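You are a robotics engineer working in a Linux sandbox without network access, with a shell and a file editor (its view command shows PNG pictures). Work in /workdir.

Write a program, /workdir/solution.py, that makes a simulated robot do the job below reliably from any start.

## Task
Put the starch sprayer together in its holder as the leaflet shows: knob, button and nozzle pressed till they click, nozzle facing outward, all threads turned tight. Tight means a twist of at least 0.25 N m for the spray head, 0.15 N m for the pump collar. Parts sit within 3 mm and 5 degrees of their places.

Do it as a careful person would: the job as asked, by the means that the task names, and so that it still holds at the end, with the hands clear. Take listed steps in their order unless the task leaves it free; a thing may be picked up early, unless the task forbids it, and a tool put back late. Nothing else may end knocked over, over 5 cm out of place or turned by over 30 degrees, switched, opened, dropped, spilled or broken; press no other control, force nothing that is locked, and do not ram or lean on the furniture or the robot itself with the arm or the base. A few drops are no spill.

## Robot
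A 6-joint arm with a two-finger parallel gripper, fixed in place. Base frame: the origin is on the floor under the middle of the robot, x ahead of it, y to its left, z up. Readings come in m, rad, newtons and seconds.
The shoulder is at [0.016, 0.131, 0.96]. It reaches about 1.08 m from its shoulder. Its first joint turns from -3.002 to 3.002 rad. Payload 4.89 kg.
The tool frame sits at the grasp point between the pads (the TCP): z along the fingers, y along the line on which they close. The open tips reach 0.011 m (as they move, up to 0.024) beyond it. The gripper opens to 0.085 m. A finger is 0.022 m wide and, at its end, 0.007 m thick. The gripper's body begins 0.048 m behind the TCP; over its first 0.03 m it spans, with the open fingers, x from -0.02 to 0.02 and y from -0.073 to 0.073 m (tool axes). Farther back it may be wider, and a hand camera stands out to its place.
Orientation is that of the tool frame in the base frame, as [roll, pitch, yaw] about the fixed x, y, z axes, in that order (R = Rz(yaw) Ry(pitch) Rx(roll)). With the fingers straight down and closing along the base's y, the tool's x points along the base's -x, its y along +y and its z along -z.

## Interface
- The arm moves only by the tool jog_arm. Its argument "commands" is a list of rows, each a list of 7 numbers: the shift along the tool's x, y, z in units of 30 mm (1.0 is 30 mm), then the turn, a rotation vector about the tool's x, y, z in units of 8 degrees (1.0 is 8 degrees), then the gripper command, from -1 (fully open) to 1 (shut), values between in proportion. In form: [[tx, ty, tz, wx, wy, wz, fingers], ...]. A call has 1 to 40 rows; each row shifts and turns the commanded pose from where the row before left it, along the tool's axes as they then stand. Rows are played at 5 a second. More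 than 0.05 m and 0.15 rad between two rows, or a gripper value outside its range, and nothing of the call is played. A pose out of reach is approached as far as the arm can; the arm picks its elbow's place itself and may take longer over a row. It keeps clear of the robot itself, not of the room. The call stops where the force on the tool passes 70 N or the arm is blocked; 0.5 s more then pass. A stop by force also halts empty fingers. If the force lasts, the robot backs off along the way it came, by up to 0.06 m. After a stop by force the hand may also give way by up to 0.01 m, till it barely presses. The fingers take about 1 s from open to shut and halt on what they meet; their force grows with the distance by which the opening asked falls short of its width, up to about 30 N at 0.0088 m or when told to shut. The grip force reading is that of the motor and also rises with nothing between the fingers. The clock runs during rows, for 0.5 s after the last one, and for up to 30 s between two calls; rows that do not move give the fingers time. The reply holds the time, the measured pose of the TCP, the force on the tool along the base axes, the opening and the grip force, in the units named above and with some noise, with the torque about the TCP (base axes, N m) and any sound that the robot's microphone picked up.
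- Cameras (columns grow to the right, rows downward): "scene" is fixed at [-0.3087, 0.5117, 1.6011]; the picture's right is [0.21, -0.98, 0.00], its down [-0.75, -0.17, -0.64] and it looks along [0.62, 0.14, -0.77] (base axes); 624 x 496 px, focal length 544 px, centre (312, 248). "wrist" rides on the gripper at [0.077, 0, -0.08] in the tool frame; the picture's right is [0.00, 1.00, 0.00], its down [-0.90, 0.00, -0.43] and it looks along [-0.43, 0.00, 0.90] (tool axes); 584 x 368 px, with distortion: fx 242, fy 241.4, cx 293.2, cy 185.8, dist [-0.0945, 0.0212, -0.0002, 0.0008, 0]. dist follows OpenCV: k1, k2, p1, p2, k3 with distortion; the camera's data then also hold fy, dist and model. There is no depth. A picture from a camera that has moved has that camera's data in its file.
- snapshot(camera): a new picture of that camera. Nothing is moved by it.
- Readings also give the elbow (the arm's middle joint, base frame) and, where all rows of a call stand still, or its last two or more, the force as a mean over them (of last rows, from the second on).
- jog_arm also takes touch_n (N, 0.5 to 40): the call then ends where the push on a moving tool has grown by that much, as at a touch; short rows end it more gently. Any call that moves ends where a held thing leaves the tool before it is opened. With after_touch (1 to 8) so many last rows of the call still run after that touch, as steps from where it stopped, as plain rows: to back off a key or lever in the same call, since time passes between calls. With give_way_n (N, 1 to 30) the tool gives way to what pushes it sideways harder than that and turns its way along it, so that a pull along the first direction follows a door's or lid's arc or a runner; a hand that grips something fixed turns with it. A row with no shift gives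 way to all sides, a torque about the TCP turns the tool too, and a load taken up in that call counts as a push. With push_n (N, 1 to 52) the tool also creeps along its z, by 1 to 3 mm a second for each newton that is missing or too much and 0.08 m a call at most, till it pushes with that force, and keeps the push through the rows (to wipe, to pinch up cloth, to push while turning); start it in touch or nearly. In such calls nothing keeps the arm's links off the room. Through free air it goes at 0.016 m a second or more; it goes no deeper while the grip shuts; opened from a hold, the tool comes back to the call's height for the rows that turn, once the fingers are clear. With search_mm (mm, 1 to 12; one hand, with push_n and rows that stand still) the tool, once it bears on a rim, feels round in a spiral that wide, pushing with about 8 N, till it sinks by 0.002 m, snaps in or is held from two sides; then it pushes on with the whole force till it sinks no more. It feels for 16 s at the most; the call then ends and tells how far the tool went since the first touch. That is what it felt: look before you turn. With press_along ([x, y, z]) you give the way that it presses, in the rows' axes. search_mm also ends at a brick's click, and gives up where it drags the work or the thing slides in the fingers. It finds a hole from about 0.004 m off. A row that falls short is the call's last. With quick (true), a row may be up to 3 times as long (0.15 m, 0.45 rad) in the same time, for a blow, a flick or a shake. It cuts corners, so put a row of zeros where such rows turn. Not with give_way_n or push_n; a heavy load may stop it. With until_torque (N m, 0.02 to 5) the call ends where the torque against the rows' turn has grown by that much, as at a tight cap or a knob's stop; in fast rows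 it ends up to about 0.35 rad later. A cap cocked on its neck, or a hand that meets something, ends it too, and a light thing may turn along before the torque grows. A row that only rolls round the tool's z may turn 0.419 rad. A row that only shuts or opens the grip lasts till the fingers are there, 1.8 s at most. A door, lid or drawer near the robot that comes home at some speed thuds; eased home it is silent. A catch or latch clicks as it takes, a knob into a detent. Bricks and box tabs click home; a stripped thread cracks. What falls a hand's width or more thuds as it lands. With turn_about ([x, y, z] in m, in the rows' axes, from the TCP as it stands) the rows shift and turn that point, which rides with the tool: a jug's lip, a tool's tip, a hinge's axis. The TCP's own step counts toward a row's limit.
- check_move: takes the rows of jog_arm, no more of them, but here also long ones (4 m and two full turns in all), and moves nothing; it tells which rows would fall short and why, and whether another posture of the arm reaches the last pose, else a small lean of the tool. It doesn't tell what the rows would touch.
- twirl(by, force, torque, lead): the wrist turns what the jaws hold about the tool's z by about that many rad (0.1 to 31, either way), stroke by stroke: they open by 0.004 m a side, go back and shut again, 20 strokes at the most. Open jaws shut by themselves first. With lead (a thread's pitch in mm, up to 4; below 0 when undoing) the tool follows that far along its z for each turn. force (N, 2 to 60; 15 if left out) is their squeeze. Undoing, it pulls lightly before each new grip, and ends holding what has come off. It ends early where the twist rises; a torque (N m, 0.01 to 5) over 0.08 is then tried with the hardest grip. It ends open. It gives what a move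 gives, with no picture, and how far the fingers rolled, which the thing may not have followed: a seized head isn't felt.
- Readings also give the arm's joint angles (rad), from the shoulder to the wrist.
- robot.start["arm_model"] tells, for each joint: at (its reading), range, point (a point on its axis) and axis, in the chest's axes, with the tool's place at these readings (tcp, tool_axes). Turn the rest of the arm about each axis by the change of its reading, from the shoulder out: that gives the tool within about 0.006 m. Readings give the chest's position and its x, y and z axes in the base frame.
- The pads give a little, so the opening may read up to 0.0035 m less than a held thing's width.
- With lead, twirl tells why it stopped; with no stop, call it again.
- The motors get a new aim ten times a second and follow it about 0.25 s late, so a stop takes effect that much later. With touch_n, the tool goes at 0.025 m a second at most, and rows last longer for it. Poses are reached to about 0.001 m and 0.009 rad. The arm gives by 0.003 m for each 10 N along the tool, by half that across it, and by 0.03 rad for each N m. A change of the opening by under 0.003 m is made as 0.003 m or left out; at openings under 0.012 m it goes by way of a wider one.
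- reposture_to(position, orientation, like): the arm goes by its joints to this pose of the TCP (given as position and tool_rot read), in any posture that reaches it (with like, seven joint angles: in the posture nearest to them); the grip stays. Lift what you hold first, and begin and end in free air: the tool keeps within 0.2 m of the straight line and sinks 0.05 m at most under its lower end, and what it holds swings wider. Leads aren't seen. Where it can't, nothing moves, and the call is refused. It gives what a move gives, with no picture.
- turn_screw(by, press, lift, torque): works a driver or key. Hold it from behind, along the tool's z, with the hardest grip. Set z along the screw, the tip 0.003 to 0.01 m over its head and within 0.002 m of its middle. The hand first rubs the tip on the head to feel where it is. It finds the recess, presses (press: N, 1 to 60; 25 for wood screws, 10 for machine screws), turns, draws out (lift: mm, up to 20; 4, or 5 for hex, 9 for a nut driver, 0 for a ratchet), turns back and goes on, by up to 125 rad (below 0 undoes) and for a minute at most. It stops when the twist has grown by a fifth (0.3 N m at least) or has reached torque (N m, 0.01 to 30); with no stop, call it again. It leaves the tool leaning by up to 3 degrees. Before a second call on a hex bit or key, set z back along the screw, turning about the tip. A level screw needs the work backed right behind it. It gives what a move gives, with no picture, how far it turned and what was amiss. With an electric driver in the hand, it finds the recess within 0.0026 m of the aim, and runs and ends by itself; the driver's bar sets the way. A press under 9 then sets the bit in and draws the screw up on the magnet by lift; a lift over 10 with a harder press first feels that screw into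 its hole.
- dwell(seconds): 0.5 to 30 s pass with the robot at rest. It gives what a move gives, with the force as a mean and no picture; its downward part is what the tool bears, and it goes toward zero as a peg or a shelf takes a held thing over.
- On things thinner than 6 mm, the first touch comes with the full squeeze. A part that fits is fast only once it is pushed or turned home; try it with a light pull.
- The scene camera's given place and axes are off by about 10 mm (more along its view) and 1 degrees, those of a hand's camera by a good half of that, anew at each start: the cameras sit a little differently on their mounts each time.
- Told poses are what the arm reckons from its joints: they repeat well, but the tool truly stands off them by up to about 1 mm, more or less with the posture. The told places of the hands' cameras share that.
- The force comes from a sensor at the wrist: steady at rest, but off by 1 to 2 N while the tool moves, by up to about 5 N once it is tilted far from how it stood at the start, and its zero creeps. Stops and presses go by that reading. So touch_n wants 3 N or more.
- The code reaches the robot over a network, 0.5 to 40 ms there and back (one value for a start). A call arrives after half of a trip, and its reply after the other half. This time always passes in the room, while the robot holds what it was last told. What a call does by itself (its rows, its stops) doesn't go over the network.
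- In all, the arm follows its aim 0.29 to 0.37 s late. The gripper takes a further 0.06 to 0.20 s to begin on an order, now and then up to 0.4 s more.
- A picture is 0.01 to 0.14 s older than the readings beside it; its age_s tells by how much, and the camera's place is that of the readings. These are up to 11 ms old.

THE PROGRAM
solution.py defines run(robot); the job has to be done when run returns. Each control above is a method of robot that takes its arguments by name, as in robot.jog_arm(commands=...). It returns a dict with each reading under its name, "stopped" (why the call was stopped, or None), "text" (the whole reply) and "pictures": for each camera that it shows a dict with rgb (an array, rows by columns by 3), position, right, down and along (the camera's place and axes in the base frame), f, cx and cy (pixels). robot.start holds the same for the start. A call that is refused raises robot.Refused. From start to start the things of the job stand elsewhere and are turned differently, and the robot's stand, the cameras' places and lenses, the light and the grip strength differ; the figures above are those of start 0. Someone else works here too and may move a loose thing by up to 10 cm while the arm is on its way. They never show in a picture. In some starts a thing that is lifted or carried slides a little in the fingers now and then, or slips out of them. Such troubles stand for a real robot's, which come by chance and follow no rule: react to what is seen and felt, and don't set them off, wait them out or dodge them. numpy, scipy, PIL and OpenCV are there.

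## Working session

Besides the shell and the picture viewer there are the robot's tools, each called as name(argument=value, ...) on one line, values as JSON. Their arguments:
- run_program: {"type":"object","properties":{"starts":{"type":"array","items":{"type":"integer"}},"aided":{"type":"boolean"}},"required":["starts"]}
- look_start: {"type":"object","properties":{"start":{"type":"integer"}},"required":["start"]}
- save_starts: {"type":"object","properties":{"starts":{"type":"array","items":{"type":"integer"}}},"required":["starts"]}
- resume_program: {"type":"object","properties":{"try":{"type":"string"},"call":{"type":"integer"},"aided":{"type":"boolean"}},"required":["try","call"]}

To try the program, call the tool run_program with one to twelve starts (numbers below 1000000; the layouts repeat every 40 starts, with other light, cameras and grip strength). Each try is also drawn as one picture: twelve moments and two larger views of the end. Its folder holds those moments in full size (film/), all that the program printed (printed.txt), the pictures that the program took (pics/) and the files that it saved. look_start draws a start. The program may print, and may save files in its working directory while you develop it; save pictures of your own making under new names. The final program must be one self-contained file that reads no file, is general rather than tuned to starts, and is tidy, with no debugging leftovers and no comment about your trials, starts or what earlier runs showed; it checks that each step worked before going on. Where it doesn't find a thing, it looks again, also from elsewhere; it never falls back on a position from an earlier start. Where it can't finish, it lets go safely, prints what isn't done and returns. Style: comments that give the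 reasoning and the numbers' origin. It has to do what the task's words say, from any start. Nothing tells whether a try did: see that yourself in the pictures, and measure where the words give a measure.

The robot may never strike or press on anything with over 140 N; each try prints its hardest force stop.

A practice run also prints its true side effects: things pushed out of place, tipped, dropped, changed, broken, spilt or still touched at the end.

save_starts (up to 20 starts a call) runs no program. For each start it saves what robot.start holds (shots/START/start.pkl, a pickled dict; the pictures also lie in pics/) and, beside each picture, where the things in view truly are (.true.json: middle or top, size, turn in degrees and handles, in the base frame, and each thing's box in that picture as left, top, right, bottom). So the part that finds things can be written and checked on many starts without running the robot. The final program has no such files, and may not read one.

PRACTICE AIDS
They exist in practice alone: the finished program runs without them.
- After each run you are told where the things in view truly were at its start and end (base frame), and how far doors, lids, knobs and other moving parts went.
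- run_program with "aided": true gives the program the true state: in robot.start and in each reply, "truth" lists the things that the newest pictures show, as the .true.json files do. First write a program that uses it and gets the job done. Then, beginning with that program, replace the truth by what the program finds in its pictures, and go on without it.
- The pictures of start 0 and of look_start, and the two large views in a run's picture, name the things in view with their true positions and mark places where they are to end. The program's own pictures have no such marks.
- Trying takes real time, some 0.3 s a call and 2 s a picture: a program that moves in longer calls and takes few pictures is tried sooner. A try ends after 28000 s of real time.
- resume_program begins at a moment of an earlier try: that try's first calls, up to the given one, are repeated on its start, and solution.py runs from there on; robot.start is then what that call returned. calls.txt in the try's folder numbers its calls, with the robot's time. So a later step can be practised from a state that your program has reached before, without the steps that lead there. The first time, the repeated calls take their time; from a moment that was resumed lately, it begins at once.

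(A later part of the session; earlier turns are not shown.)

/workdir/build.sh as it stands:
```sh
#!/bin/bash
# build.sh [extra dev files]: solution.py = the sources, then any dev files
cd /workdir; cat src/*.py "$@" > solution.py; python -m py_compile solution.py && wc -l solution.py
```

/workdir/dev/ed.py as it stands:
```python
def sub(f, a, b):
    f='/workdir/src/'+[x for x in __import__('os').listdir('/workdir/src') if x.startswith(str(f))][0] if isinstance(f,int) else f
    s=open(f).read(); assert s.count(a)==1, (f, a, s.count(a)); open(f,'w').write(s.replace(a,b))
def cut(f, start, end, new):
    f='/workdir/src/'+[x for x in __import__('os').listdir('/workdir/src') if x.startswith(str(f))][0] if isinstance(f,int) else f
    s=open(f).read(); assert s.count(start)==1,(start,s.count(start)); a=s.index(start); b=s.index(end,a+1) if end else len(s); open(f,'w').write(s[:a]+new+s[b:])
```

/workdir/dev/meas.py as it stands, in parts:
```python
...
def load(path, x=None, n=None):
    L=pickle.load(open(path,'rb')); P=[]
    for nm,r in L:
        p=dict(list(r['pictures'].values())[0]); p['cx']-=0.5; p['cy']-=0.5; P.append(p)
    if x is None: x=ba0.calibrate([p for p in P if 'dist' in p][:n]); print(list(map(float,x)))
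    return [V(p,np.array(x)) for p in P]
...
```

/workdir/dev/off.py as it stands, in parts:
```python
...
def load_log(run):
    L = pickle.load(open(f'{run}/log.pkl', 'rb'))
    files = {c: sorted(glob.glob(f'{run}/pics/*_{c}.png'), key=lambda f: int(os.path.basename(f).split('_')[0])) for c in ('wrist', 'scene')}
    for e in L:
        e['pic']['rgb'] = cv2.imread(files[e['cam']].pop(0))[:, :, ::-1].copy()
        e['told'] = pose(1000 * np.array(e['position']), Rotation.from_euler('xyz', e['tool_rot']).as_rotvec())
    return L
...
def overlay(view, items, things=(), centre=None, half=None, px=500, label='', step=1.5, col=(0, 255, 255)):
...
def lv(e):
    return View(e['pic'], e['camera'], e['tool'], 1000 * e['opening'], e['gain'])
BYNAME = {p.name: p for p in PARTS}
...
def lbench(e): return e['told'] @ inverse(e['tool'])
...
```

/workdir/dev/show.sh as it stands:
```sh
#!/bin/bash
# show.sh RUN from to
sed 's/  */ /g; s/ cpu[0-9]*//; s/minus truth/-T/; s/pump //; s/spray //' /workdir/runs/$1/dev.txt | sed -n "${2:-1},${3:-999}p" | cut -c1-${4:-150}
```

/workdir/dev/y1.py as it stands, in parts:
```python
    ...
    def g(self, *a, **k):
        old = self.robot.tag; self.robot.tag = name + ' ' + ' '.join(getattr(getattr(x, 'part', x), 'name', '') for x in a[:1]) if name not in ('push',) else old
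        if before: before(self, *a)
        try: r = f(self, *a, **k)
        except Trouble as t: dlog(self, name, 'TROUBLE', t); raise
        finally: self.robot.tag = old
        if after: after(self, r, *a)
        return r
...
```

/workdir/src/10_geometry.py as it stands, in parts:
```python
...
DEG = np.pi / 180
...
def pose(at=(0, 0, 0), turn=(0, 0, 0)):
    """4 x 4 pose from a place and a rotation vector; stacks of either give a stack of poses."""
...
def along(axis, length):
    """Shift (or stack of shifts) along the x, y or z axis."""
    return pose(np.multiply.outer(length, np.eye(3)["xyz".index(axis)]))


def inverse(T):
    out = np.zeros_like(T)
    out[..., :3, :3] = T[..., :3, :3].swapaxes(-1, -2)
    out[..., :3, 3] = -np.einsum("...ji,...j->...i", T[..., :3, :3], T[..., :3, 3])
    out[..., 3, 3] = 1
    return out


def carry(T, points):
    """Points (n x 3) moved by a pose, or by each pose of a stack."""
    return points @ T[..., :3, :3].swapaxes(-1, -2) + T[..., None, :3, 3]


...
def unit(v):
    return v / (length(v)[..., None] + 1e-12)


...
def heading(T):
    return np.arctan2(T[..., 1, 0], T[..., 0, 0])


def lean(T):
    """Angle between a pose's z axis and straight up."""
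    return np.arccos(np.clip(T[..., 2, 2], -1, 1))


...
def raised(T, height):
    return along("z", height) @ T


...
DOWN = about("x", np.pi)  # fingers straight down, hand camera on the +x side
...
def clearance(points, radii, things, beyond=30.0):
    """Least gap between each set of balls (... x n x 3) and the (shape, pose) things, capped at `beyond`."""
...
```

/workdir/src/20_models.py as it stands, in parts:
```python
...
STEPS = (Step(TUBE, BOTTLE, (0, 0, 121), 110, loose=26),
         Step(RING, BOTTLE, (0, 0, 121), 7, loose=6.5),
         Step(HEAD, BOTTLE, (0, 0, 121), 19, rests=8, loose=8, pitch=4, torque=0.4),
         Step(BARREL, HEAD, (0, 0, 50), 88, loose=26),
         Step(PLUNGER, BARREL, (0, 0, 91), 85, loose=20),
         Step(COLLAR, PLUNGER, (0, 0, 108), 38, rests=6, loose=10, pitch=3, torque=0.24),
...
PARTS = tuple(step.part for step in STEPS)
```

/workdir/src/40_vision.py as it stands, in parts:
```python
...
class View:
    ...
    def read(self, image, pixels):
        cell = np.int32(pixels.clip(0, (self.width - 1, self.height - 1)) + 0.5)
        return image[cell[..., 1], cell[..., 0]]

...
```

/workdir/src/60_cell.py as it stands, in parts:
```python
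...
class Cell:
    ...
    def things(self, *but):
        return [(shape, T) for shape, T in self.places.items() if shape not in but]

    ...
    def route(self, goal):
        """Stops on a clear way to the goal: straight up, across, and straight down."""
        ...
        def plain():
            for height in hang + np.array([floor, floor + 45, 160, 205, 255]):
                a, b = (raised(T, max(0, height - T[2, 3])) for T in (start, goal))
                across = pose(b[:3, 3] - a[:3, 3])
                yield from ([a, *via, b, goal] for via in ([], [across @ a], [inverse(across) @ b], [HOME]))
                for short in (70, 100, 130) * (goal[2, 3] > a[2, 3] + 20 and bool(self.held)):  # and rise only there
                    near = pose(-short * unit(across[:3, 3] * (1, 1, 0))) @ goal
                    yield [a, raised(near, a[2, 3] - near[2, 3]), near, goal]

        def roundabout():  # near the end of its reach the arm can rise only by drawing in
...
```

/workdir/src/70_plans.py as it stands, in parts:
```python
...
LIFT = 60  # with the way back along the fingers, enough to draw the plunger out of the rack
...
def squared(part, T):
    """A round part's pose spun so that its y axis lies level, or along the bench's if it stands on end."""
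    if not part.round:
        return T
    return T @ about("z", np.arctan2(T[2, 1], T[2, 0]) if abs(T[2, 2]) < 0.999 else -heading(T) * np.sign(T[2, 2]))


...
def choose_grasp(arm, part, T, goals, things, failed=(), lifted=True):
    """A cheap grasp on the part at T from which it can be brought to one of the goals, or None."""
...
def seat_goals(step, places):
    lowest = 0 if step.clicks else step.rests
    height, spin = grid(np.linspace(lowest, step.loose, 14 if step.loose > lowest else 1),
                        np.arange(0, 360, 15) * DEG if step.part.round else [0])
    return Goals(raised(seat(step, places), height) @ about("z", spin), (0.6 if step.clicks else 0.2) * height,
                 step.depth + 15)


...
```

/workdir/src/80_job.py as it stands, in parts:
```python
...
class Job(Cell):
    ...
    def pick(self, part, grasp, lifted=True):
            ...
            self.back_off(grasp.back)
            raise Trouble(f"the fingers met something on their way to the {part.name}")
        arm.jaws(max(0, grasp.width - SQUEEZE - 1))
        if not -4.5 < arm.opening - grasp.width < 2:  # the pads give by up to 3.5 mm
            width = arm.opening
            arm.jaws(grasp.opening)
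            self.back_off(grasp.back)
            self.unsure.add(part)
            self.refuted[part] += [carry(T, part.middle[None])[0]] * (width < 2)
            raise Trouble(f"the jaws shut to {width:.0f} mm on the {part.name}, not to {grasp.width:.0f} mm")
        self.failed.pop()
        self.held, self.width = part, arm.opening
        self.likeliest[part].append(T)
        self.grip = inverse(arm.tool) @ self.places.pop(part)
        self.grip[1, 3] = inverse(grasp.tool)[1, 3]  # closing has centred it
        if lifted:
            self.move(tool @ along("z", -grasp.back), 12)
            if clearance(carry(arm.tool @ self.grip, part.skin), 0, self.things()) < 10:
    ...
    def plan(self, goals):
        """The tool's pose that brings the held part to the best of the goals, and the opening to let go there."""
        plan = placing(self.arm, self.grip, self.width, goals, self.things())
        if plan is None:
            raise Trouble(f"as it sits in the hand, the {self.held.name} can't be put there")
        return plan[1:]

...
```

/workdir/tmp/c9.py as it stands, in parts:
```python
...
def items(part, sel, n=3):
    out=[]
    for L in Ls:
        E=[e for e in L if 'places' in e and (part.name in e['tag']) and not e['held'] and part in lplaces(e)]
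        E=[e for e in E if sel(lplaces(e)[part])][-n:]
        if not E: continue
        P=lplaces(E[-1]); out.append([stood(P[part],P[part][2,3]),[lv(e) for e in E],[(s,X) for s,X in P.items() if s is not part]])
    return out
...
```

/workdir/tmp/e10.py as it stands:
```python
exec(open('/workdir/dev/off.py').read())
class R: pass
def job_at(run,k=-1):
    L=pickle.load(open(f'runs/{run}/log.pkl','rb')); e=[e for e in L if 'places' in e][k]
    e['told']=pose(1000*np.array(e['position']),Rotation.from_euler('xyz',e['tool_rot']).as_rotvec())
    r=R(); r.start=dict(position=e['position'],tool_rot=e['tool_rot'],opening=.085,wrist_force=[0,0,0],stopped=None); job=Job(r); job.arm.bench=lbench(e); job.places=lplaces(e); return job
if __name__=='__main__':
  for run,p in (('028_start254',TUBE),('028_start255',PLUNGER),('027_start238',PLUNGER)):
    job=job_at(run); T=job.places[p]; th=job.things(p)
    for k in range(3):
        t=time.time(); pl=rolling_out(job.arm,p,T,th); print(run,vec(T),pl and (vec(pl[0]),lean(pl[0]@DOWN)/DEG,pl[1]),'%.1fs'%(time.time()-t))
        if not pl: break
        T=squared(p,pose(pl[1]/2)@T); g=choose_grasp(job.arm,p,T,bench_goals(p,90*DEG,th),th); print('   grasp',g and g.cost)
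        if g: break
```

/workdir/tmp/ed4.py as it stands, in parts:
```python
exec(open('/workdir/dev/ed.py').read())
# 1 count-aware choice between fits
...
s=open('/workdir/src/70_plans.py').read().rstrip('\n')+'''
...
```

```bash
cd /workdir && export OMP_NUM_THREADS=1 && cat > tmp/ed5.py <<'E'
exec(open('/workdir/dev/ed.py').read())
sub(60,'''                for short in (70, 100, 130) * (goal[2, 3] > a[2, 3] + 20 and bool(self.held)):  # and rise only there
                    near = pose(-short * unit(across[:3, 3] * (1, 1, 0))) @ goal
                    yield [a, raised(near, a[2, 3] - near[2, 3]), near, goal]
''','''                if self.held and goal[2, 3] > a[2, 3] + 20:  # or it stays low, and rises only near the goal
                    for short in (70, 100, 130):
                        near = pose(-short * unit(across[:3, 3] * (1, 1, 0))) @ goal
                        yield [a, raised(near, a[2, 3] - near[2, 3]), near, goal]
''')
sub(80,'''            self.refuted[part] += [carry(T, part.middle[None])[0]] * (width < 2)
''','''            if width < 2:  # on nothing
                self.refuted[part].append(carry(T, part.middle[None])[0])
''')
E
python tmp/ed5.py && cat > tmp/e12.py <<'E'
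exec(open('/workdir/tmp/e10.py').read().split("if __name__")[0])
for run in ('027_start243','027_start266'):
    L=pickle.load(open(f'runs/{run}/log.pkl','rb')); E=[e for e in L if 'places' in e]
    for k,e in enumerate(E):
        if e['tag'].startswith('pick') and e['held'] is None:
            job=job_at(run,k); part=BYNAME[e['tag'][5:]]; n=PARTS.index(part); job.done=list(PARTS[:n]); step=STEPS[n]
            T=squared(part,job.places[part]); goals=seat_goals(step,job.places); g=choose_grasp(job.arm,part,T,goals,job.things(part))
            if not g: continue
            tool=T@g.tool; job.held=part; job.width=g.width; job.grip=inverse(tool)@T; job.places.pop(part); job.arm.opening=g.width
            cur=tool@along('z',-g.back)
            if clearance(carry(cur@job.grip,part.skin),0,job.things())<10: cur=raised(cur,LIFT)
            job.arm.told=job.arm.bench@cur
            t,_=job.plan(goals); above=raised(t,goals.lowered-max(0,(t@job.grip)[2,3]-goals.poses[:,2,3].min()))
            t0=time.time(); st=job.route(above); print(part.name,(cur@job.grip)[:3,3].round(),[(s@job.grip)[:3,3].round().tolist() for s in st],'%.1fs'%(time.time()-t0))
E
timeout 500 python tmp/e12.py; ./build.sh dev/spy.py dev/y1.py
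```

```text
dip tube [-178.  -92.   25.] [[-178.0, -92.0, 113.0], [-62.0, -32.0, 113.0], [-62.0, -32.0, 137.0], [0.0, 0.0, 137.0]] 0.2s
sealing ring [110. -85.  38.] [[110.0, -85.0, 113.0], [55.0, -43.0, 113.0], [55.0, -43.0, 137.0], [1.0, 1.0, 137.0]] 0.2s
spray head [  6. 126.  25.] [[6.0, 126.0, 113.0], [4.0, 71.0, 113.0], [4.0, 71.0, 145.0], [0.0, 1.0, 145.0]] 0.2s
pump barrel [115.  -2.  25.] [[115.0, -2.0, 43.0], [100.0, -2.0, 43.0], [100.0, -2.0, 168.0], [0.0, -0.0, 168.0]] 0.2s
pump plunger [-149.  120.   91.] [[-149.0, 120.0, 91.0], [-54.0, 43.0, 91.0], [-54.0, 43.0, 170.0], [1.0, -0.0, 170.0]] 0.2s
pump collar [  77. -225.   25.] [[77.0, -225.0, 43.0], [2.0, 1.0, 200.0], [2.0, 1.0, 200.0]] 0.2s
pump knob [157.  56.  25.] [[157.0, 56.0, 43.0], [96.0, 34.0, 43.0], [96.0, 34.0, 193.0], [2.0, 1.0, 193.0]] 0.2s
thumb button [252. -84.  23.] [[252.0, -84.0, 43.0], [-40.0, -25.0, 244.0], [-49.0, 1.0, 143.0], [-49.0, 1.0, 143.0]] 0.2s
spray nozzle [  15. -234.   25.] [[15.0, -234.0, 25.0], [39.0, -101.0, 25.0], [39.0, -101.0, 157.0], [56.0, -3.0, 157.0]] 0.2s
dip tube [  33. -156.   25.] [[33.0, -156.0, 113.0], [14.0, -69.0, 113.0], [14.0, -69.0, 136.0], [-0.0, -0.0, 136.0]] 0.2s
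sealing ring [110. -85.  38.] [[110.0, -85.0, 113.0], [56.0, -43.0, 113.0], [56.0, -43.0, 136.0], [0.0, -0.0, 136.0]] 0.2s
spray head [114. 120.  25.] [[114.0, 120.0, 113.0], [0.0, -0.0, 144.0], [0.0, -0.0, 144.0]] 0.2s
pump barrel [-175. -140.   25.] [[-175.0, -140.0, 43.0], [-78.0, -63.0, 43.0], [-78.0, -63.0, 167.0], [0.0, -0.0, 167.0]] 0.2s
pump plunger [-150.  119.   91.] [[-150.0, 119.0, 91.0], [-54.0, 43.0, 91.0], [-54.0, 43.0, 170.0], [1.0, -0.0, 170.0]] 0.2s
pump collar [153.   8.  25.] [[153.0, 8.0, 160.0], [1.0, 0.0, 199.0], [1.0, 0.0, 199.0]] 0.3s
pump knob [ 100. -206.   25.] [[100.0, -206.0, 43.0], [44.0, -90.0, 43.0], [44.0, -90.0, 193.0], [1.0, 0.0, 193.0]] 0.2s
thumb button [-30.  89.  25.] [[-30.0, 89.0, 43.0], [-28.0, 96.0, 43.0], [-28.0, 96.0, 143.0], [-50.0, -1.0, 143.0]] 0.2s
spray nozzle [  19. -236.   25.] [[19.0, -236.0, 25.0], [40.0, -96.0, 25.0], [40.0, -96.0, 157.0], [55.0, 3.0, 157.0]] 0.2s
1928 solution.py
```

run_program(starts=[283,294,296,301,307,312,319,324], aided=true)

```text
start 283: the program ran to its end; ended at 1037 s after 607 calls; force stops 0; side effects: none; picture: runs/030_start283/film.png
truly, at the start (base frame, m): dip tube middle [0.378, 0.426, 0.791], turned -111.0 degrees; sealing ring middle [0.587, 0.226, 0.756], turned -45.0 degrees; pump barrel middle [0.648, 0.282, 0.785], turned 56.0 degrees; pump plunger middle [0.548, 0.555, 0.8], turned -45.0 degrees; spray head middle [0.667, 0.452, 0.765], turned -150.0 degrees; pump collar middle [0.464, 0.151, 0.749], turned -66.0 degrees; pump knob middle [0.719, 0.294, 0.75], turned -162.0 degrees; thumb button middle [0.697, 0.126, 0.749], turned 96.0 degrees; spray nozzle middle [0.837, 0.293, 0.75], turned 40.0 degrees; starch bottle middle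 [0.569, 0.364, 0.803], turned -45.0 degrees
truly, at the end (base frame, m): spray head middle [0.565, 0.368, 0.867], turned -46.0 degrees; pump collar middle [0.568, 0.364, 0.889], turned -68.0 degrees; pump knob middle [0.569, 0.365, 0.919], turned -149.0 degrees; thumb button middle [0.534, 0.4, 0.87], turned 109.0 degrees; spray nozzle middle [0.61, 0.321, 0.883], turned -46.0 degrees; starch bottle middle [0.568, 0.364, 0.803], turned -45.0 degrees; blue plug middle [0.421, 0.605, 0.746], turned -45.0 degrees; leaflet middle [0.809, 0.575, 0.873], turned -45.0 degrees; brown plug middle [0.375, 0.652, 0.746], turned -45.0 degrees; brown lead middle [0.299, 0.625, 0.743]
the dip tube is fitted
drawing the sealing ring into the open
the jaws shut to 2 mm on the sealing ring, not to 12 mm
the sealing ring is fitted
the spray head is fitted
the pump barrel is fitted
the pump plunger is fitted
the pump collar is fitted
the pump knob is fitted
the thumb button is fitted
moving the spray nozzle to a free spot
the spray nozzle is fitted
the sprayer is put together
cpu 124 s, 607 calls, 94 pictures

start 294: the program ran to its end; ended at 867 s after 516 calls; force stops 0; side effects: none; picture: runs/030_start294/film.png
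truly, at the start (base frame, m): dip tube middle [0.437, 0.326, 0.791], turned -138.0 degrees; sealing ring middle [0.622, 0.262, 0.756], turned -45.0 degrees; pump barrel middle [0.529, 0.291, 0.785], turned 36.0 degrees; pump plunger middle [0.583, 0.59, 0.8], turned -45.0 degrees; spray head middle [0.697, 0.492, 0.765], turned 78.0 degrees; pump collar middle [0.525, 0.438, 0.749], turned 129.0 degrees; pump knob middle [0.779, 0.288, 0.75], turned 34.0 degrees; thumb button middle [0.398, 0.538, 0.749], turned 139.0 degrees; spray nozzle middle [0.391, 0.455, 0.75], turned 161.0 degrees; brown lead middle [0.335, 0.66, 0.743]; yellow lead middle [0.246, 0.749, 0.743]; brown plug middle [0.41, 0.687, 0.746], turned -45.0 degrees; brown plug middle [0.362, 0.735, 0.746], turned -45.0 degrees; yellow plug middle [0.322, 0.775, 0.746], turned -45.0 degrees; blue plug middle [0.457, 0.64, 0.746], turned -45.0 degrees; yellow plug middle [0.273, 0.824, 0.746], turned -45.0 degrees
truly, at the end (base frame, m): spray head middle [0.6, 0.403, 0.867], turned -43.0 degrees; pump collar middle [0.604, 0.4, 0.889], turned 106.0 degrees; pump knob middle [0.605, 0.4, 0.919], turned 53.0 degrees; thumb button middle [0.568, 0.434, 0.87], turned 79.0 degrees; spray nozzle middle [0.648, 0.359, 0.883], turned -43.0 degrees; starch bottle middle [0.604, 0.4, 0.803], turned -44.0 degrees; blue plug middle [0.457, 0.64, 0.746], turned -45.0 degrees; leaflet middle [0.844, 0.611, 0.873], turned -45.0 degrees; brown plug middle [0.41, 0.687, 0.746], turned -45.0 degrees; brown lead middle [0.335, 0.66, 0.743]
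the dip tube is fitted
the sealing ring is fitted
moving the pump collar to a free spot
the spray head is fitted
the pump barrel is fitted
the pump plunger is fitted
the pump collar is fitted
the pump knob is fitted
the thumb button is fitted
the spray nozzle is fitted
the sprayer is put together
cpu 47 s, 516 calls, 77 pictures

start 296: the program ran to its end; ended at 1166 s after 666 calls; force stops 0; side effects: sp button on the floor; picture: runs/030_start296/film.png
truly, at the start (base frame, m): dip tube middle [0.631, 0.25, 0.791], turned -87.0 degrees; sealing ring middle [0.728, 0.227, 0.756], turned -45.0 degrees; pump barrel middle [0.649, 0.614, 0.785], turned 45.0 degrees; pump plunger middle [0.689, 0.555, 0.8], turned -45.0 degrees; spray head middle [0.827, 0.308, 0.765], turned -125.0 degrees; pump collar middle [1.023, 0.294, 0.749], turned -110.0 degrees; pump knob middle [0.793, 0.48, 0.75], turned -6.0 degrees; thumb button middle [0.751, 0.123, 0.749], turned -44.0 degrees; spray nozzle middle [0.601, 0.398, 0.75], turned 39.0 degrees; yellow lead middle [0.352, 0.713, 0.743]; brown lead middle [0.44, 0.625, 0.743]; yellow plug middle [0.379, 0.788, 0.746], turned -45.0 degrees; yellow plug middle [0.427, 0.74, 0.746], turned -45.0 degrees
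truly, at the end (base frame, m): spray head middle [0.707, 0.368, 0.867], turned -42.0 degrees; pump collar middle [0.711, 0.364, 0.889], turned -118.0 degrees; pump knob middle [0.712, 0.365, 0.919], turned -6.0 degrees; spray nozzle middle [0.563, 0.187, 0.75], turned 15.0 degrees; starch bottle middle [0.711, 0.364, 0.803], turned -43.0 degrees; blue plug middle [0.562, 0.605, 0.746], turned -45.0 degrees; leaflet middle [0.93, 0.578, 0.873], turned -46.0 degrees; brown plug middle [0.516, 0.652, 0.746], turned -45.0 degrees; brown lead middle [0.44, 0.625, 0.743]
the dip tube is fitted
the sealing ring is fitted
moving the spray nozzle to a free spot
the spray head is fitted
the pump barrel is fitted
the pump plunger is fitted
the pump collar is fitted
the pump knob is fitted
the thumb button left the fingers
the thumb button is nowhere to be seen
the thumb button is not where it was thought to be
the thumb button is not where it was thought to be
the thumb button is nowhere to be seen
the thumb button would not go home
not done: thumb button, spray nozzle
cpu 100 s, 666 calls, 132 pictures

start 301: the program ran to its end; ended at 898 s after 499 calls; force stops 0; side effects: none; picture: runs/030_start301/film.png
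truly, at the start (base frame, m): dip tube middle [0.065, 0.924, 0.791], turned 113.0 degrees; sealing ring middle [0.255, 0.672, 0.756], turned -1.0 degrees; pump barrel middle [0.246, 0.785, 0.785], turned 144.0 degrees; pump plunger middle [-0.005, 0.88, 0.8], turned 0.0 degrees; spray head middle [0.366, 0.65, 0.765], turned -138.0 degrees; pump collar middle [0.175, 0.62, 0.749], turned 25.0 degrees; pump knob middle [0.271, 0.844, 0.75], turned -166.0 degrees; thumb button middle [0.225, 0.937, 0.749], turned -103.0 degrees; spray nozzle middle [0.356, 0.767, 0.75], turned 0.0 degrees
truly, at the end (base frame, m): spray head middle [0.139, 0.761, 0.867], turned 1.0 degrees; pump collar middle [0.144, 0.761, 0.889], turned 28.0 degrees; pump knob middle [0.144, 0.761, 0.919], turned -169.0 degrees; thumb button middle [0.094, 0.76, 0.87], turned -27.0 degrees; spray nozzle middle [0.204, 0.762, 0.883], turned 0.0 degrees; starch bottle middle [0.144, 0.761, 0.803], turned 1.0 degrees; blue plug middle [-0.13, 0.826, 0.746], turned 0.0 degrees; leaflet middle [0.165, 1.079, 0.873], turned 0.0 degrees; brown plug middle [-0.196, 0.826, 0.746], turned 0.0 degrees; brown lead middle [-0.23, 0.753, 0.743]
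the dip tube is fitted
the sealing ring is fitted
the spray head is fitted
the pump barrel is fitted
the pump plunger is fitted
the pump collar is fitted
the pump knob is fitted
the thumb button is fitted
the spray nozzle is fitted
the sprayer is put together
cpu 44 s, 499 calls, 73 pictures

start 307: the program ran to its end; ended at 933 s after 560 calls; force stops 0; side effects: none; picture: runs/030_start307/film.png
truly, at the start (base frame, m): dip tube middle [0.431, 0.64, 0.791], turned 138.0 degrees; sealing ring middle [0.305, 0.625, 0.756], turned 0.0 degrees; pump barrel middle [0.094, 0.839, 0.785], turned -145.0 degrees; pump plunger middle [0.045, 0.83, 0.8], turned 0.0 degrees; spray head middle [0.21, 0.852, 0.765], turned -178.0 degrees; pump collar middle [0.186, 0.584, 0.749], turned -79.0 degrees; pump knob middle [0.341, 0.798, 0.75], turned -27.0 degrees; thumb button middle [0.204, 0.522, 0.749], turned 130.0 degrees; spray nozzle middle [0.142, 0.492, 0.75], turned -21.0 degrees; starch bottle middle [0.195, 0.71, 0.803], turned 0.0 degrees
truly, at the end (base frame, m): spray head middle [0.19, 0.71, 0.867], turned -1.0 degrees; pump collar middle [0.195, 0.71, 0.889], turned -91.0 degrees; pump knob middle [0.195, 0.711, 0.919], turned -13.0 degrees; thumb button middle [0.145, 0.711, 0.87], turned 130.0 degrees; spray nozzle middle [0.255, 0.71, 0.883], turned 0.0 degrees; starch bottle middle [0.195, 0.71, 0.803], turned 1.0 degrees; blue plug middle [-0.08, 0.776, 0.746], turned 0.0 degrees; leaflet middle [0.24, 1.017, 0.873], turned 0.0 degrees; brown plug middle [-0.146, 0.776, 0.746], turned 0.0 degrees; brown lead middle [-0.18, 0.703, 0.743]
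the dip tube is fitted
the sealing ring is fitted
the spray head left the fingers
moving the spray head to a free spot
the spray head is fitted
the pump barrel is fitted
the pump plunger is fitted
the pump collar is fitted
the pump knob is fitted
the thumb button is fitted
the spray nozzle is fitted
the sprayer is put together
cpu 60 s, 560 calls, 87 pictures

start 312: the program ran to its end; ended at 827 s after 476 calls; force stops 0; side effects: none; picture: runs/030_start312/film.png
truly, at the start (base frame, m): dip tube middle [0.266, 0.505, 0.791], turned 171.0 degrees; sealing ring middle [0.405, 0.575, 0.756], turned 0.0 degrees; pump barrel middle [0.087, 0.838, 0.785], turned -48.0 degrees; pump plunger middle [0.145, 0.78, 0.8], turned 0.0 degrees; spray head middle [0.313, 0.797, 0.765], turned 154.0 degrees; pump collar middle [0.38, 0.418, 0.749], turned -32.0 degrees; pump knob middle [0.508, 0.792, 0.75], turned -180.0 degrees; spray nozzle middle [0.063, 0.658, 0.75], turned -116.0 degrees; starch bottle middle [0.295, 0.66, 0.803], turned 0.0 degrees
truly, at the end (base frame, m): spray head middle [0.29, 0.66, 0.867], turned 0.0 degrees; pump collar middle [0.296, 0.66, 0.889], turned -11.0 degrees; pump knob middle [0.295, 0.66, 0.919], turned -180.0 degrees; thumb button middle [0.246, 0.66, 0.87], turned -87.0 degrees; spray nozzle middle [0.355, 0.66, 0.883], turned 1.0 degrees; starch bottle middle [0.296, 0.66, 0.803], turned 0.0 degrees; blue plug middle [0.02, 0.726, 0.746], turned 0.0 degrees; leaflet middle [0.315, 0.979, 0.873], turned 0.0 degrees; brown plug middle [-0.046, 0.726, 0.746], turned 0.0 degrees; brown lead middle [-0.08, 0.653, 0.743]
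the dip tube is fitted
the sealing ring is fitted
the spray head is fitted
the pump barrel is fitted
the pump plunger is fitted
the pump collar is fitted
the pump knob is fitted
the thumb button is fitted
the spray nozzle is fitted
the sprayer is put together
cpu 42 s, 476 calls, 72 pictures

start 319: the program ran to its end; ended at 860 s after 481 calls; force stops 0; side effects: none; picture: runs/030_start319/film.png
truly, at the start (base frame, m): dip tube middle [0.308, 0.514, 0.791], turned 94.0 degrees; sealing ring middle [0.404, 0.624, 0.756], turned -1.0 degrees; pump barrel middle [0.103, 0.784, 0.785], turned -86.0 degrees; pump plunger middle [0.145, 0.83, 0.8], turned 0.0 degrees; spray head middle [0.481, 0.743, 0.765], turned 54.0 degrees; pump collar middle [0.307, 0.822, 0.749], turned -98.0 degrees; pump knob middle [0.318, 0.596, 0.75], turned -29.0 degrees; thumb button middle [0.141, 0.6, 0.749], turned -160.0 degrees; spray nozzle middle [0.477, 0.859, 0.75], turned -152.0 degrees
truly, at the end (base frame, m): spray head middle [0.29, 0.71, 0.867], turned 0.0 degrees; pump collar middle [0.296, 0.71, 0.889], turned -109.0 degrees; pump knob middle [0.296, 0.71, 0.919], turned -31.0 degrees; thumb button middle [0.246, 0.71, 0.87], turned 139.0 degrees; spray nozzle middle [0.356, 0.709, 0.883], turned -2.0 degrees; starch bottle middle [0.296, 0.71, 0.803], turned 0.0 degrees; blue plug middle [0.02, 0.776, 0.746], turned 0.0 degrees; leaflet middle [0.351, 1.016, 0.873], turned 0.0 degrees; brown plug middle [-0.046, 0.776, 0.746], turned 0.0 degrees; brown lead middle [-0.08, 0.703, 0.743]
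the dip tube is fitted
the sealing ring is fitted
the spray head is fitted
the pump barrel is fitted
the pump plunger is fitted
the pump collar is fitted
the pump knob is fitted
the thumb button is fitted
the spray nozzle is fitted
the sprayer is put together
cpu 40 s, 481 calls, 72 pictures

start 324: the program ran to its end; ended at 842 s after 511 calls; force stops 0; side effects: none; picture: runs/030_start324/film.png
truly, at the start (base frame, m): dip tube middle [0.406, 0.432, 0.791], turned -123.0 degrees; sealing ring middle [0.505, 0.575, 0.756], turned 0.0 degrees; pump barrel middle [0.198, 0.677, 0.785], turned -145.0 degrees; pump plunger middle [0.245, 0.78, 0.8], turned 0.0 degrees; spray head middle [0.513, 0.693, 0.765], turned 85.0 degrees; pump collar middle [0.333, 0.777, 0.749], turned 100.0 degrees; pump knob middle [0.626, 0.619, 0.75], turned -131.0 degrees; thumb button middle [0.308, 0.629, 0.749], turned -55.0 degrees; spray nozzle middle [0.435, 0.548, 0.75], turned -179.0 degrees; brown lead middle [0.02, 0.653, 0.743]; blue plug middle [0.12, 0.726, 0.746], turned 0.0 degrees; brown plug middle [0.054, 0.726, 0.746], turned 0.0 degrees; brown plug middle [-0.014, 0.726, 0.746], turned 0.0 degrees; yellow lead middle [-0.105, 0.654, 0.743]; yellow plug middle [-0.071, 0.726, 0.746], turned 0.0 degrees; starch bottle middle [0.395, 0.66, 0.803], turned 0.0 degrees
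truly, at the end (base frame, m): spray head middle [0.389, 0.66, 0.867], turned 2.0 degrees; pump collar middle [0.395, 0.66, 0.889], turned 70.0 degrees; pump knob middle [0.394, 0.66, 0.919], turned -115.0 degrees; thumb button middle [0.345, 0.658, 0.87], turned 29.0 degrees; spray nozzle middle [0.454, 0.662, 0.883], turned 2.0 degrees; starch bottle middle [0.395, 0.66, 0.803], turned 1.0 degrees; blue plug middle [0.12, 0.726, 0.746], turned 0.0 degrees; leaflet middle [0.403, 0.968, 0.873], turned -3.0 degrees; brown plug middle [0.054, 0.726, 0.746], turned 0.0 degrees; brown lead middle [0.02, 0.653, 0.743]
the dip tube is fitted
the sealing ring is fitted
moving the thumb button to a free spot
the spray head is fitted
the pump barrel is fitted
the pump plunger is fitted
the pump collar is fitted
the pump knob is fitted
the thumb button is fitted
the spray nozzle is fitted
the sprayer is put together
cpu 46 s, 511 calls, 77 pictures
```

```bash
cd /workdir; dev/show.sh 030_start283 1 40 170; echo; dev/show.sh 030_start283 | tail -28; echo; grep -n -A14 "pick thumb" runs/030_start296/dev.txt | cut -c1-170 | head -40
```

```text
[5 8s] bench 570.0 369.3 740.0 0.0 0.0 -44.1
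[32 42s] calibrated 569.5 363.8 740.1 0.0 0.0 -45.0 mount -2.0 1.4 -8.7 0.2 -0.4 0.8 leaflet 20.2 219.1 0.0 -0.0 -0.0 -0.0 gain [0.83 0.9 1.02]
[32 42s] stock 9 tube:-179,-91,-0/0 ring:110,-85,13/0 head:6,126,0/0 barrel:114,-2,0/0 plunger:-150,120,6/0 collar:77,-226,0/0 knob:156,56,0/0 button:258,-78,-0/0 nozzle:
[39 59s] bottle -0.2 -0.0 0.4 -0.1 -0.1 0.0 true [-0.5 -0.2 62.9]
[49 70s] inspect dip tube -179.3 -91.2 -0.0 0.0 -0.0 -122.5 q 0.35 | -T [0. 0.3 0.6] tilt 0/0 yaw -123/-66
[49 70s] pick dip tube tilt 0 cost 4.3 open 58 w 40
[57 81s] approach True [0.4 0.8 0.2] F [0.2 0.2 1.3]
[59 84s] held 38.8
[59 84s] insert
[65 91s] grip change [ 0.3 -0.3 0. ] [-0. -0. -0.] | -T [0.5 0.6 0.5] tilt 0/0 yaw -15/-81
[74 119s] approach True [ 0.2 -0.6 -0.3] F [0.4 0. 0.6] part [ 0.5 -0.1 24.1]
[74 119s] lower True part [ 0.5 -0.1 24.1]
[87 133s] bottle 0.4 -0.4 -0.0 -0.1 -0.1 0.0 true [-0.5 -0.2 62.9]
[87 133s] inspect dip tube -0.5 -0.8 11.7 -0.2 0.3 -0.0 q 0.59 | -T [ 0.3 -0.4 0.3] tilt 0/0 yaw -0/-82
[98 147s] inspect sealing ring 109.8 -85.0 13.0 0.0 -0.0 155.0 q 0.68 | -T [0. 0. 0.1] tilt 0/0 yaw 155/0
[98 147s] pick sealing ring tilt 0 cost 5.6 open 23 w 12
[106 158s] approach True [-0.5 0.3 -0.5] F [-0.4 -0. 0.1]
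[108 161s] held 11.2
[108 161s] insert
[114 166s] grip change [-0.8 0.1 -0. ] [0. 0. 0.] | -T [ 0.4 0.3 -0.5] tilt 0/2 yaw 15/15
[119 173s] approach True [ 1. -0. 0.9] F [-1.1 0.2 3.3] part [ 1.3 -0.4 120.4]
[119 173s] lower True part [ 1.3 -0.4 120.4]
[129 184s] bottle 0.4 -0.0 -0.1 -0.1 -0.1 0.0 true [-0.5 -0.2 62.9]
[129 184s] inspect sealing ring -0.2 0.5 115.2 4.6 8.7 -0.1 q 0.47 | -T [-0.6 0.5 -2.8] tilt 10/10 yaw 0/16
[129 184s] press
[135 195s] approach False [-0.4 0.5 5.7] F [-0.6 -0.3 1. ]
[139 200s] push 13 0 F [-1.7 -0.2 12.5]
[148 212s] bottle 0.7 -0.3 -0.1 -0.1 -0.1 0.0 true [ 0.2 0.5 62.9]
[148 212s] inspect sealing ring -0.1 0.2 114.8 0.4 10.0 0.3 q 0.41 | -T [-0.4 0.4 -3.2] tilt 10/10 yaw 0/16
[148 212s] press
[154 222s] approach False [-0. 0.3 6.3] F [ 0. -0.3 1.1]
[158 228s] push 12 0 F [-1.5 -1.6 12.9]
[167 238s] bottle 1.2 -0.1 0.5 -0.1 -0.1 -0.0 true [ 0.2 0.5 62.9]
[167 238s] inspect sealing ring 0.3 0.4 114.3 1.0 13.1 0.2 q 0.43 | -T [ 0. 0.6 -3.7] tilt 13/10 yaw 0/16
[167 238s] restage
[172 286s] approach False [ 0.2 -0.6 4.6] F [-0.2 -0.4 0. ]
[184 303s] bottle 2.0 -0.3 0.7 -0.0 -0.2 -0.0 true [ 5.1 -0.2 67.9]
[184 303s] inspect sealing ring 13.3 -0.1 121.6 -10.7 5.5 -79.8 q 0.52 | -T [1.6 0.3 3.7] tilt 11/8 yaw -80/17
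[184 303s] pick sealing ring tilt 11 cost 7.1 open 23 w 12
[190 313s] approach True [ 0.2 -0.7 0.2] F [-0.2 0.6 0.3]

[494 874s] held 17.2
[494 874s] insert
[499 882s] grip change [-0.8 0.1 -0. ] [-0. 0. 0.] | -T [ 0.9 -0.1 -0.4] tilt 0/1 yaw 15/156
[504 890s] approach True [ 0.1 -0.7 1.3] F [-0.6 -1.1 2.5] part [-49.7 -0.7 121.4]
[504 890s] lower True part [-49.7 -0.7 121.4]
[507 894s] push 9 2 F [-1.1 -2. 8.8] part [-50.2 0. 120. ]
[519 906s] bottle -1.8 -0.9 0.7 0.2 -0.0 -3.5 true [-1.2 -1. 62.9] head -0.7 -0.5 102.7 0.0 0.2 -0.9
[519 906s] inspect thumb button -51.0 -0.5 120.9 -1.0 0.3 -0.0 q 0.74 | -T [-0.2 -0.8 0.4] tilt 1/0 yaw -0/155
[530 921s] inspect nozzle 239.1 134.6 0.0 -0.0 -0.0 85.7 q 0.51 | -T [ 0.3 -0.1 0.6] tilt 0/0 yaw 86/85
[530 921s] restage
[530 921s] pick nozzle tilt 30 cost 10.7 open 36 w 18
[539 950s] approach True [ 0.3 -0.2 -0.3] F [-1.2 -1.9 -0.1]
[541 953s] held 18.8
[541 953s] put_down
[546 960s] grip change [0.2 0.1 0. ] [ 0. -0. 0.2] | -T [ 0.6 -0.1 0.6] tilt 0/0 yaw 40/40
[549 964s] approach False [ 0.2 -0.5 1.1] F [-1.3 -0.6 0.1] part [ 16.3 -233.6 0. ]
[567 985s] inspect nozzle 15.8 -233.6 0.0 0.0 -0.0 39.6 q 0.70 | -T [-0.1 0. 0.6] tilt 0/0 yaw 40/39
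[567 985s] pick nozzle tilt 0 cost 1.7 open 36 w 18
[575 996s] approach True [-0.7 0.4 -0.4] F [-0.6 -0.5 -1.1]
[577 998s] held 18.8
[577 998s] insert
[582 1005s] grip change [-0.4 0.1 -0. ] [0. 0. 0.3] | -T [ 0.9 -0.4 -0.5] tilt 0/0 yaw -1/-1
[587 1011s] approach True [ 0.5 -0.4 1. ] F [-0.4 -0.2 0.7] part [ 55. -1.8 141.5]
[587 1011s] lower True part [ 55. -1.8 141.5]
[596 1023s] push 11 3 F [ 1. -0.3 10. ] part [ 55.3 -0.9 131.7]
[606 1034s] bottle -1.9 -1.1 0.9 0.2 -0.0 -4.0 true [-1.2 -1. 62.9] head -0.8 -0.7 102.9 0.0 0.2 -1.4
[606 1034s] inspect nozzle 54.1 -2.0 132.9 -0.5 0.5 -1.4 q 0.67 | -T [-0.2 -0.4 0.5] tilt 1/0 yaw -1/-1
[606 1034s] recover

97:[421 768s cpu54] pick thumb button tilt 0 cost 1.7 open 35 w 17
98-[429 785s cpu54]   approach True [-0.4 -0.2 -0.5] F [-0.4 -0.4  1.1]
99-[431 788s cpu54]   held 17.6
100-[431 788s cpu54] insert
101-[435 797s cpu54] insert TROUBLE the thumb button left the fingers
102-[435 797s cpu54] recover
103-[502 898s cpu68] stock 18 button:LOST nozzle:18,-234,0/0
104-[502 898s cpu68] inspect TROUBLE the thumb button is nowhere to be seen
105-[502 898s cpu68] recover
106-[539 965s cpu80] stock 18 button:-317,145,81/135 nozzle:18,-234,0/0
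107-[554 987s cpu81] inspect TROUBLE the thumb button is not where it was thought to be
108-[554 987s cpu81] recover
109-[574 1012s cpu84] stock 9 button:-436,152,77/116 nozzle:18,-234,0/0
110-[590 1036s cpu86] inspect TROUBLE the thumb button is not where it was thought to be
111-[590 1036s cpu86] recover
```

View /workdir/runs/030_start296/film.png

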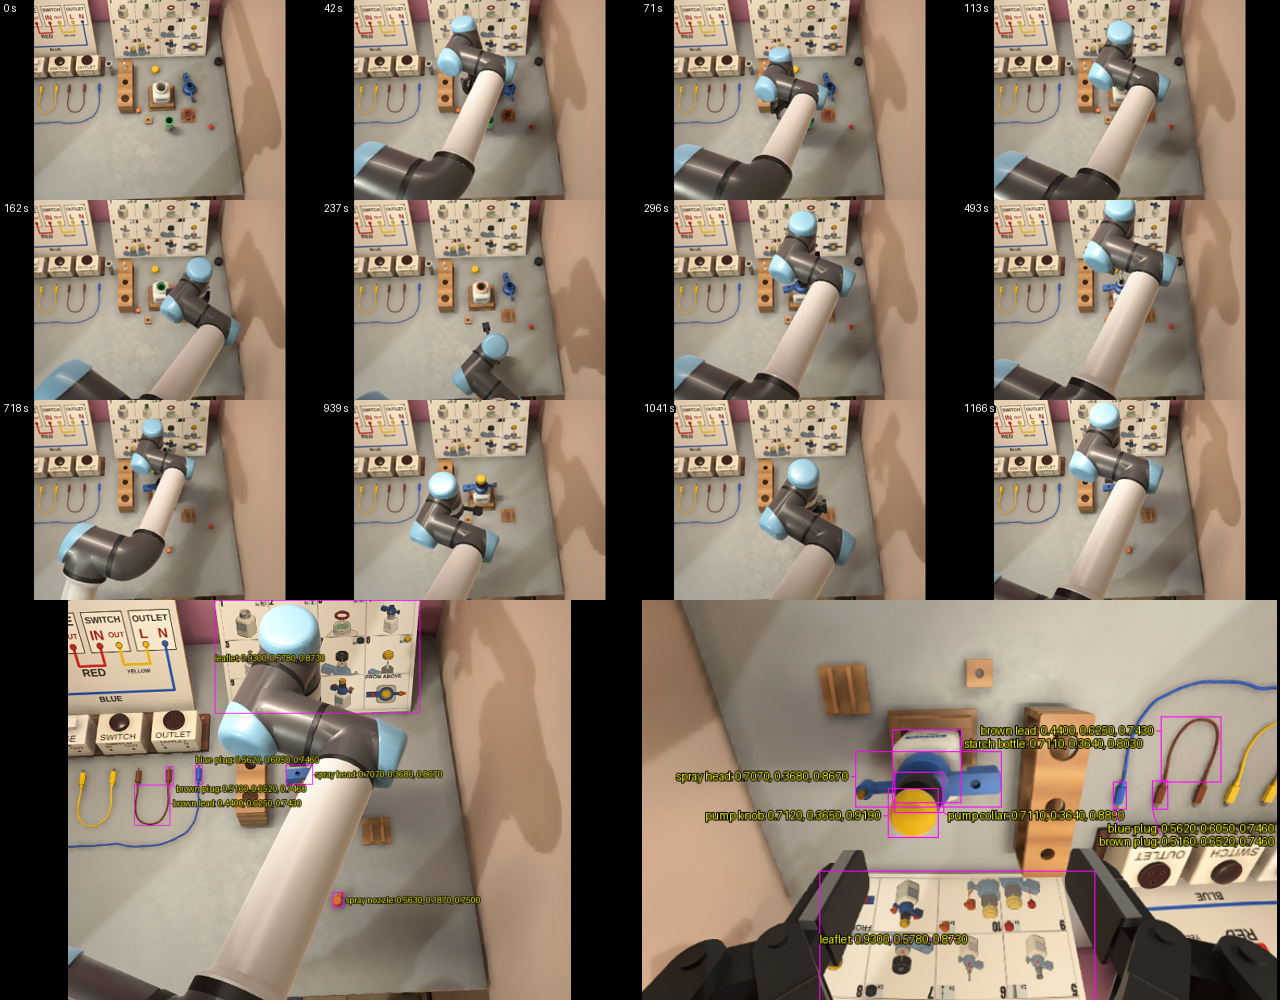

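```bash
cd /workdir && export OMP_NUM_THREADS=1 && cat > tmp/c1.py <<'E'
import sys
exec(open('/workdir/dev/off.py').read())
run,a,b=sys.argv[1],int(sys.argv[2]),int(sys.argv[3])
C=pickle.load(open(f'runs/{run}/calls.pkl','rb')); L=pickle.load(open(f'runs/{run}/log.pkl','rb')); e=[e for e in L if 'places' in e][-1]
e['told']=pose(1000*np.array(e['position']),Rotation.from_euler('xyz',e['tool_rot']).as_rotvec()); B=inverse(lbench(e))
for n,name,tag,kw,r in C:
    if a<=n<=b and 'position' in r:
        T=B@pose(1000*np.array(r['position']),Rotation.from_euler('xyz',r['tool_rot']).as_rotvec())
        print(n,'%.1f'%r['time_s'],name,tag[:18],{k:v for k,v in kw.items() if k!='press_along'},T[:3,3].round(1),'hd %.0f tilt %.0f'%(heading(T)/DEG,lean(T@DOWN)/DEG),'op %.1f'%(1000*r['opening']),np.round(r['wrist_force'],1),r.get('heard') or '',(r['stopped'] or '')[:110])
E
python tmp/c1.py 030_start296 428 437; grep -n "left the" runs/030_start307/dev.txt; sed -n 30,60p runs/030_start283/dev.txt | cut -c1-170; python tmp/c1.py 030_start283 168 176
cat > tmp/e13.py <<'E'
exec(open('/workdir/dev/off.py').read())
L=load_log('runs/030_start283'); E=[e for e in L if e['tag']=='inspect sealing ring' and 115<e['n']<200 and 'places' in e]
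ims=[overlay(lv(e),[],centre=np.array([0,0,120.]),half=40,px=320,label=str(e['n'])) for e in E[:8]]
while len(ims)<8: ims.append(ims[0]*0)
cv2.imwrite('tmp/e2.png',np.vstack([np.hstack(ims[:4]),np.hstack(ims[4:])]))
E
python tmp/e13.py
```

```text
428 783.5 jog_arm pick thumb button {'commands': 1} [ 199.  -142.7   54.2] hd -40 tilt 0 op 35.2 [-0.5 -0.7  0.9]  
429 785.0 jog_arm approach  {'commands': 4, 'touch_n': 5} [ 199.  -142.6   33.9] hd -40 tilt 0 op 35.2 [-0.5  0.   1.1]  
430 786.3 jog_arm pick thumb button {'commands': 1} [ 199.  -142.6   33.9] hd -40 tilt 0 op 17.6 [-0.6  0.1  1.3]  
431 787.6 jog_arm pick thumb button {'commands': 3} [ 199.5 -142.1   59.5] hd -40 tilt 0 op 17.6 [-0.6 -0.1  0. ]  
432 788.8 jog_arm insert thumb butto {'commands': 1} [ 199.9 -142.1   77.1] hd -40 tilt 0 op 17.6 [-0.6 -0.2  0.4]  
433 791.8 jog_arm insert thumb butto {'commands': 14} [  0.4 -39.9 244.9] hd -82 tilt 0 op 6.8 [-0.6 -0.7  0.3] thud stopped in row 12: the held thing left the tool; the commanded pose is now the measured one
434 793.3 jog_arm insert thumb butto {'commands': 4} [  0.4 -39.9 244.8] hd -82 tilt 0 op 6.8 [-0.3 -0.7  0.5] thud 
435 796.8 dwell insert thumb butto {'seconds': 3} [  0.4 -39.9 244.8] hd -82 tilt 0 op 6.8 [-0.5 -0.8  0.6]  
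436 798.7 jog_arm take_stock  {'commands': 1} [  0.4 -39.9 244.8] hd -82 tilt 0 op 85.1 [-0.4 -1.   0.4]  
437 800.3 jog_arm take_stock  {'commands': 4} [   0.  -170.   250.3] hd -90 tilt 0 op 85.1 [-0.8 -0.1  0.8]  
31:[155 228s cpu25] insert TROUBLE the spray head left the fingers
[148 212s cpu22] press
[154 222s cpu22]   approach False [-0.   0.3  6.3] F [ 0.  -0.3  1.1]
[158 228s cpu22]   push 12 0 F [-1.5 -1.6 12.9]
[167 238s cpu22]   bottle 1.2 -0.1 0.5 -0.1 -0.1 -0.0 true [ 0.2  0.5 62.9]
[167 238s cpu22] inspect sealing ring 0.3 0.4 114.3 1.0 13.1 0.2 q 0.43 | minus truth [ 0.   0.6 -3.7] tilt 13/10 yaw 0/16
[167 238s cpu32] restage
[172 286s cpu81]   approach False [ 0.2 -0.6  4.6] F [-0.2 -0.4  0. ]
[184 303s cpu82]   bottle 2.0 -0.3 0.7 -0.0 -0.2 -0.0 true [ 5.1 -0.2 67.9]
[184 303s cpu82] inspect sealing ring 13.3 -0.1 121.6 -10.7 5.5 -79.8 q 0.52 | minus truth [1.6 0.3 3.7] tilt 11/8 yaw -80/17
[184 303s cpu83] pick sealing ring tilt 11 cost 7.1 open 23 w 12
[190 313s cpu83]   approach True [ 0.2 -0.7  0.2] F [-0.2  0.6  0.3]
[193 317s cpu83] pick TROUBLE the jaws shut to 2 mm on the sealing ring, not to 12 mm
[193 317s cpu83] recover
[212 340s cpu86] stock 6 ring:-1,-0,117/2
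[223 355s cpu87]   bottle -0.5 -0.2 0.2 0.1 -0.2 -0.0 true [-1.9 -0.2 62.9]
[223 355s cpu87] inspect sealing ring -1.2 0.1 117.0 -4.1 -0.1 88.6 q 0.55 | minus truth [0.6 0.4 3.1] tilt 4/0 yaw 89/19
[233 366s cpu89] inspect spray head 6.2 126.2 0.0 -0.0 0.0 -105.0 q 0.57 | minus truth [1.1 0.3 0.1] tilt 0/0 yaw -105/-105
[233 366s cpu89] pick spray head tilt 0 cost 2.9 open 50 w 32
[241 378s cpu90]   approach True [-0.5  0.6 -0.7] F [-0.1 -0.3  0. ]
[243 380s cpu90]   held 31.6
[243 380s cpu90] insert
[249 389s cpu90]   grip change [ 0.6  0.2 -0. ] [-0.  -0.  -0.2] | minus truth [ 0.3 -0.2  0.5] tilt 0/0 yaw 12/12
[254 399s cpu90]   approach False [-0.1 -0.6  1.1] F [ 0.1 -0.3  0.2] part [ -1.   -1.1 110.3]
[254 399s cpu90]   lower True part [ -1.   -1.1 110.3]
[264 409s cpu90]   bottle -0.5 -0.2 0.2 0.1 -0.2 -0.0 true [-1.9 -0.2 62.9]
[264 409s cpu91] inspect spray head -1.3 -0.0 110.6 0.3 0.3 11.1 q 0.64 | minus truth [ 0.4 -0.2  0.7] tilt 0/0 yaw 11/11
[264 409s cpu91] screw
[268 415s cpu91]   approach True [-0.1 -0.4 -0.2] F [-0.4 -0.3  0.1]
   twirl the twist at the wrist rose to the torque asked for 13.212 7 None [ 0.02 -0.04 -0.02]
[278 488s cpu91]   bottle -0.5 -0.2 0.2 0.1 -0.2 -0.0 true [ 0.2  0.5 62.9]
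[278 488s cpu91] inspect spray head 0.3 0.3 102.2 -0.1 0.1 2.5 q 0.64 | minus truth [ 0.3 -0.4  0.3] tilt 0/0 yaw 3/3
168 270.5 jog_arm restage sealing ri {'commands': 1} [ 58.8 -46.2 156.7] hd 80 tilt 0 op 0.0 [-0.1  0.4  0.1]  
169 278.9 jog_arm restage sealing ri {'commands': 38} [-22.2   1.1 171.5] hd -0 tilt 0 op 0.0 [-0.7 -0.4  0.2]  
170 279.8 jog_arm restage sealing ri {'commands': 1} [-21.9  -0.  173.5] hd -0 tilt 0 op 0.0 [-0.6 -0.3  0.2]  
171 282.9 jog_arm approach  {'commands': 12, 'touch_n': 3} [-21.9  -0.  157. ] hd -0 tilt 0 op 0.0 [-0.8 -0.2  0.5]  
172 285.7 jog_arm approach  {'commands': 12, 'touch_n': 3} [-21.9  -0.3 145.1] hd -0 tilt 0 op 0.0 [-0.4 -0.1  0. ]  stopped in row 11: the force on the tool changed by as much as was asked; the commanded pose now lies on the r
173 289.2 jog_arm restage sealing ri {'commands': 14, 'push_n': 4} [ 16.4  -0.4 140.8] hd -0 tilt 1 op 0.0 [-7.   6.1  2.1]  
174 290.5 jog_arm restage sealing ri {'commands': 3} [ 19.9  -0.3 165.8] hd 0 tilt 0 op 0.0 [-0.3  0.4 -0.1]  
175 292.6 jog_arm inspect sealing ri {'commands': 1} [ 20.   -0.2 165.7] hd 0 tilt 0 op 85.3 [-0.6  0.2 -0.6]  
176 293.6 jog_arm inspect sealing ri {'commands': 1} [ -3.3   0.3 157. ] hd 0 tilt 0 op 85.3 [-0.1  0.   0.3]  
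```

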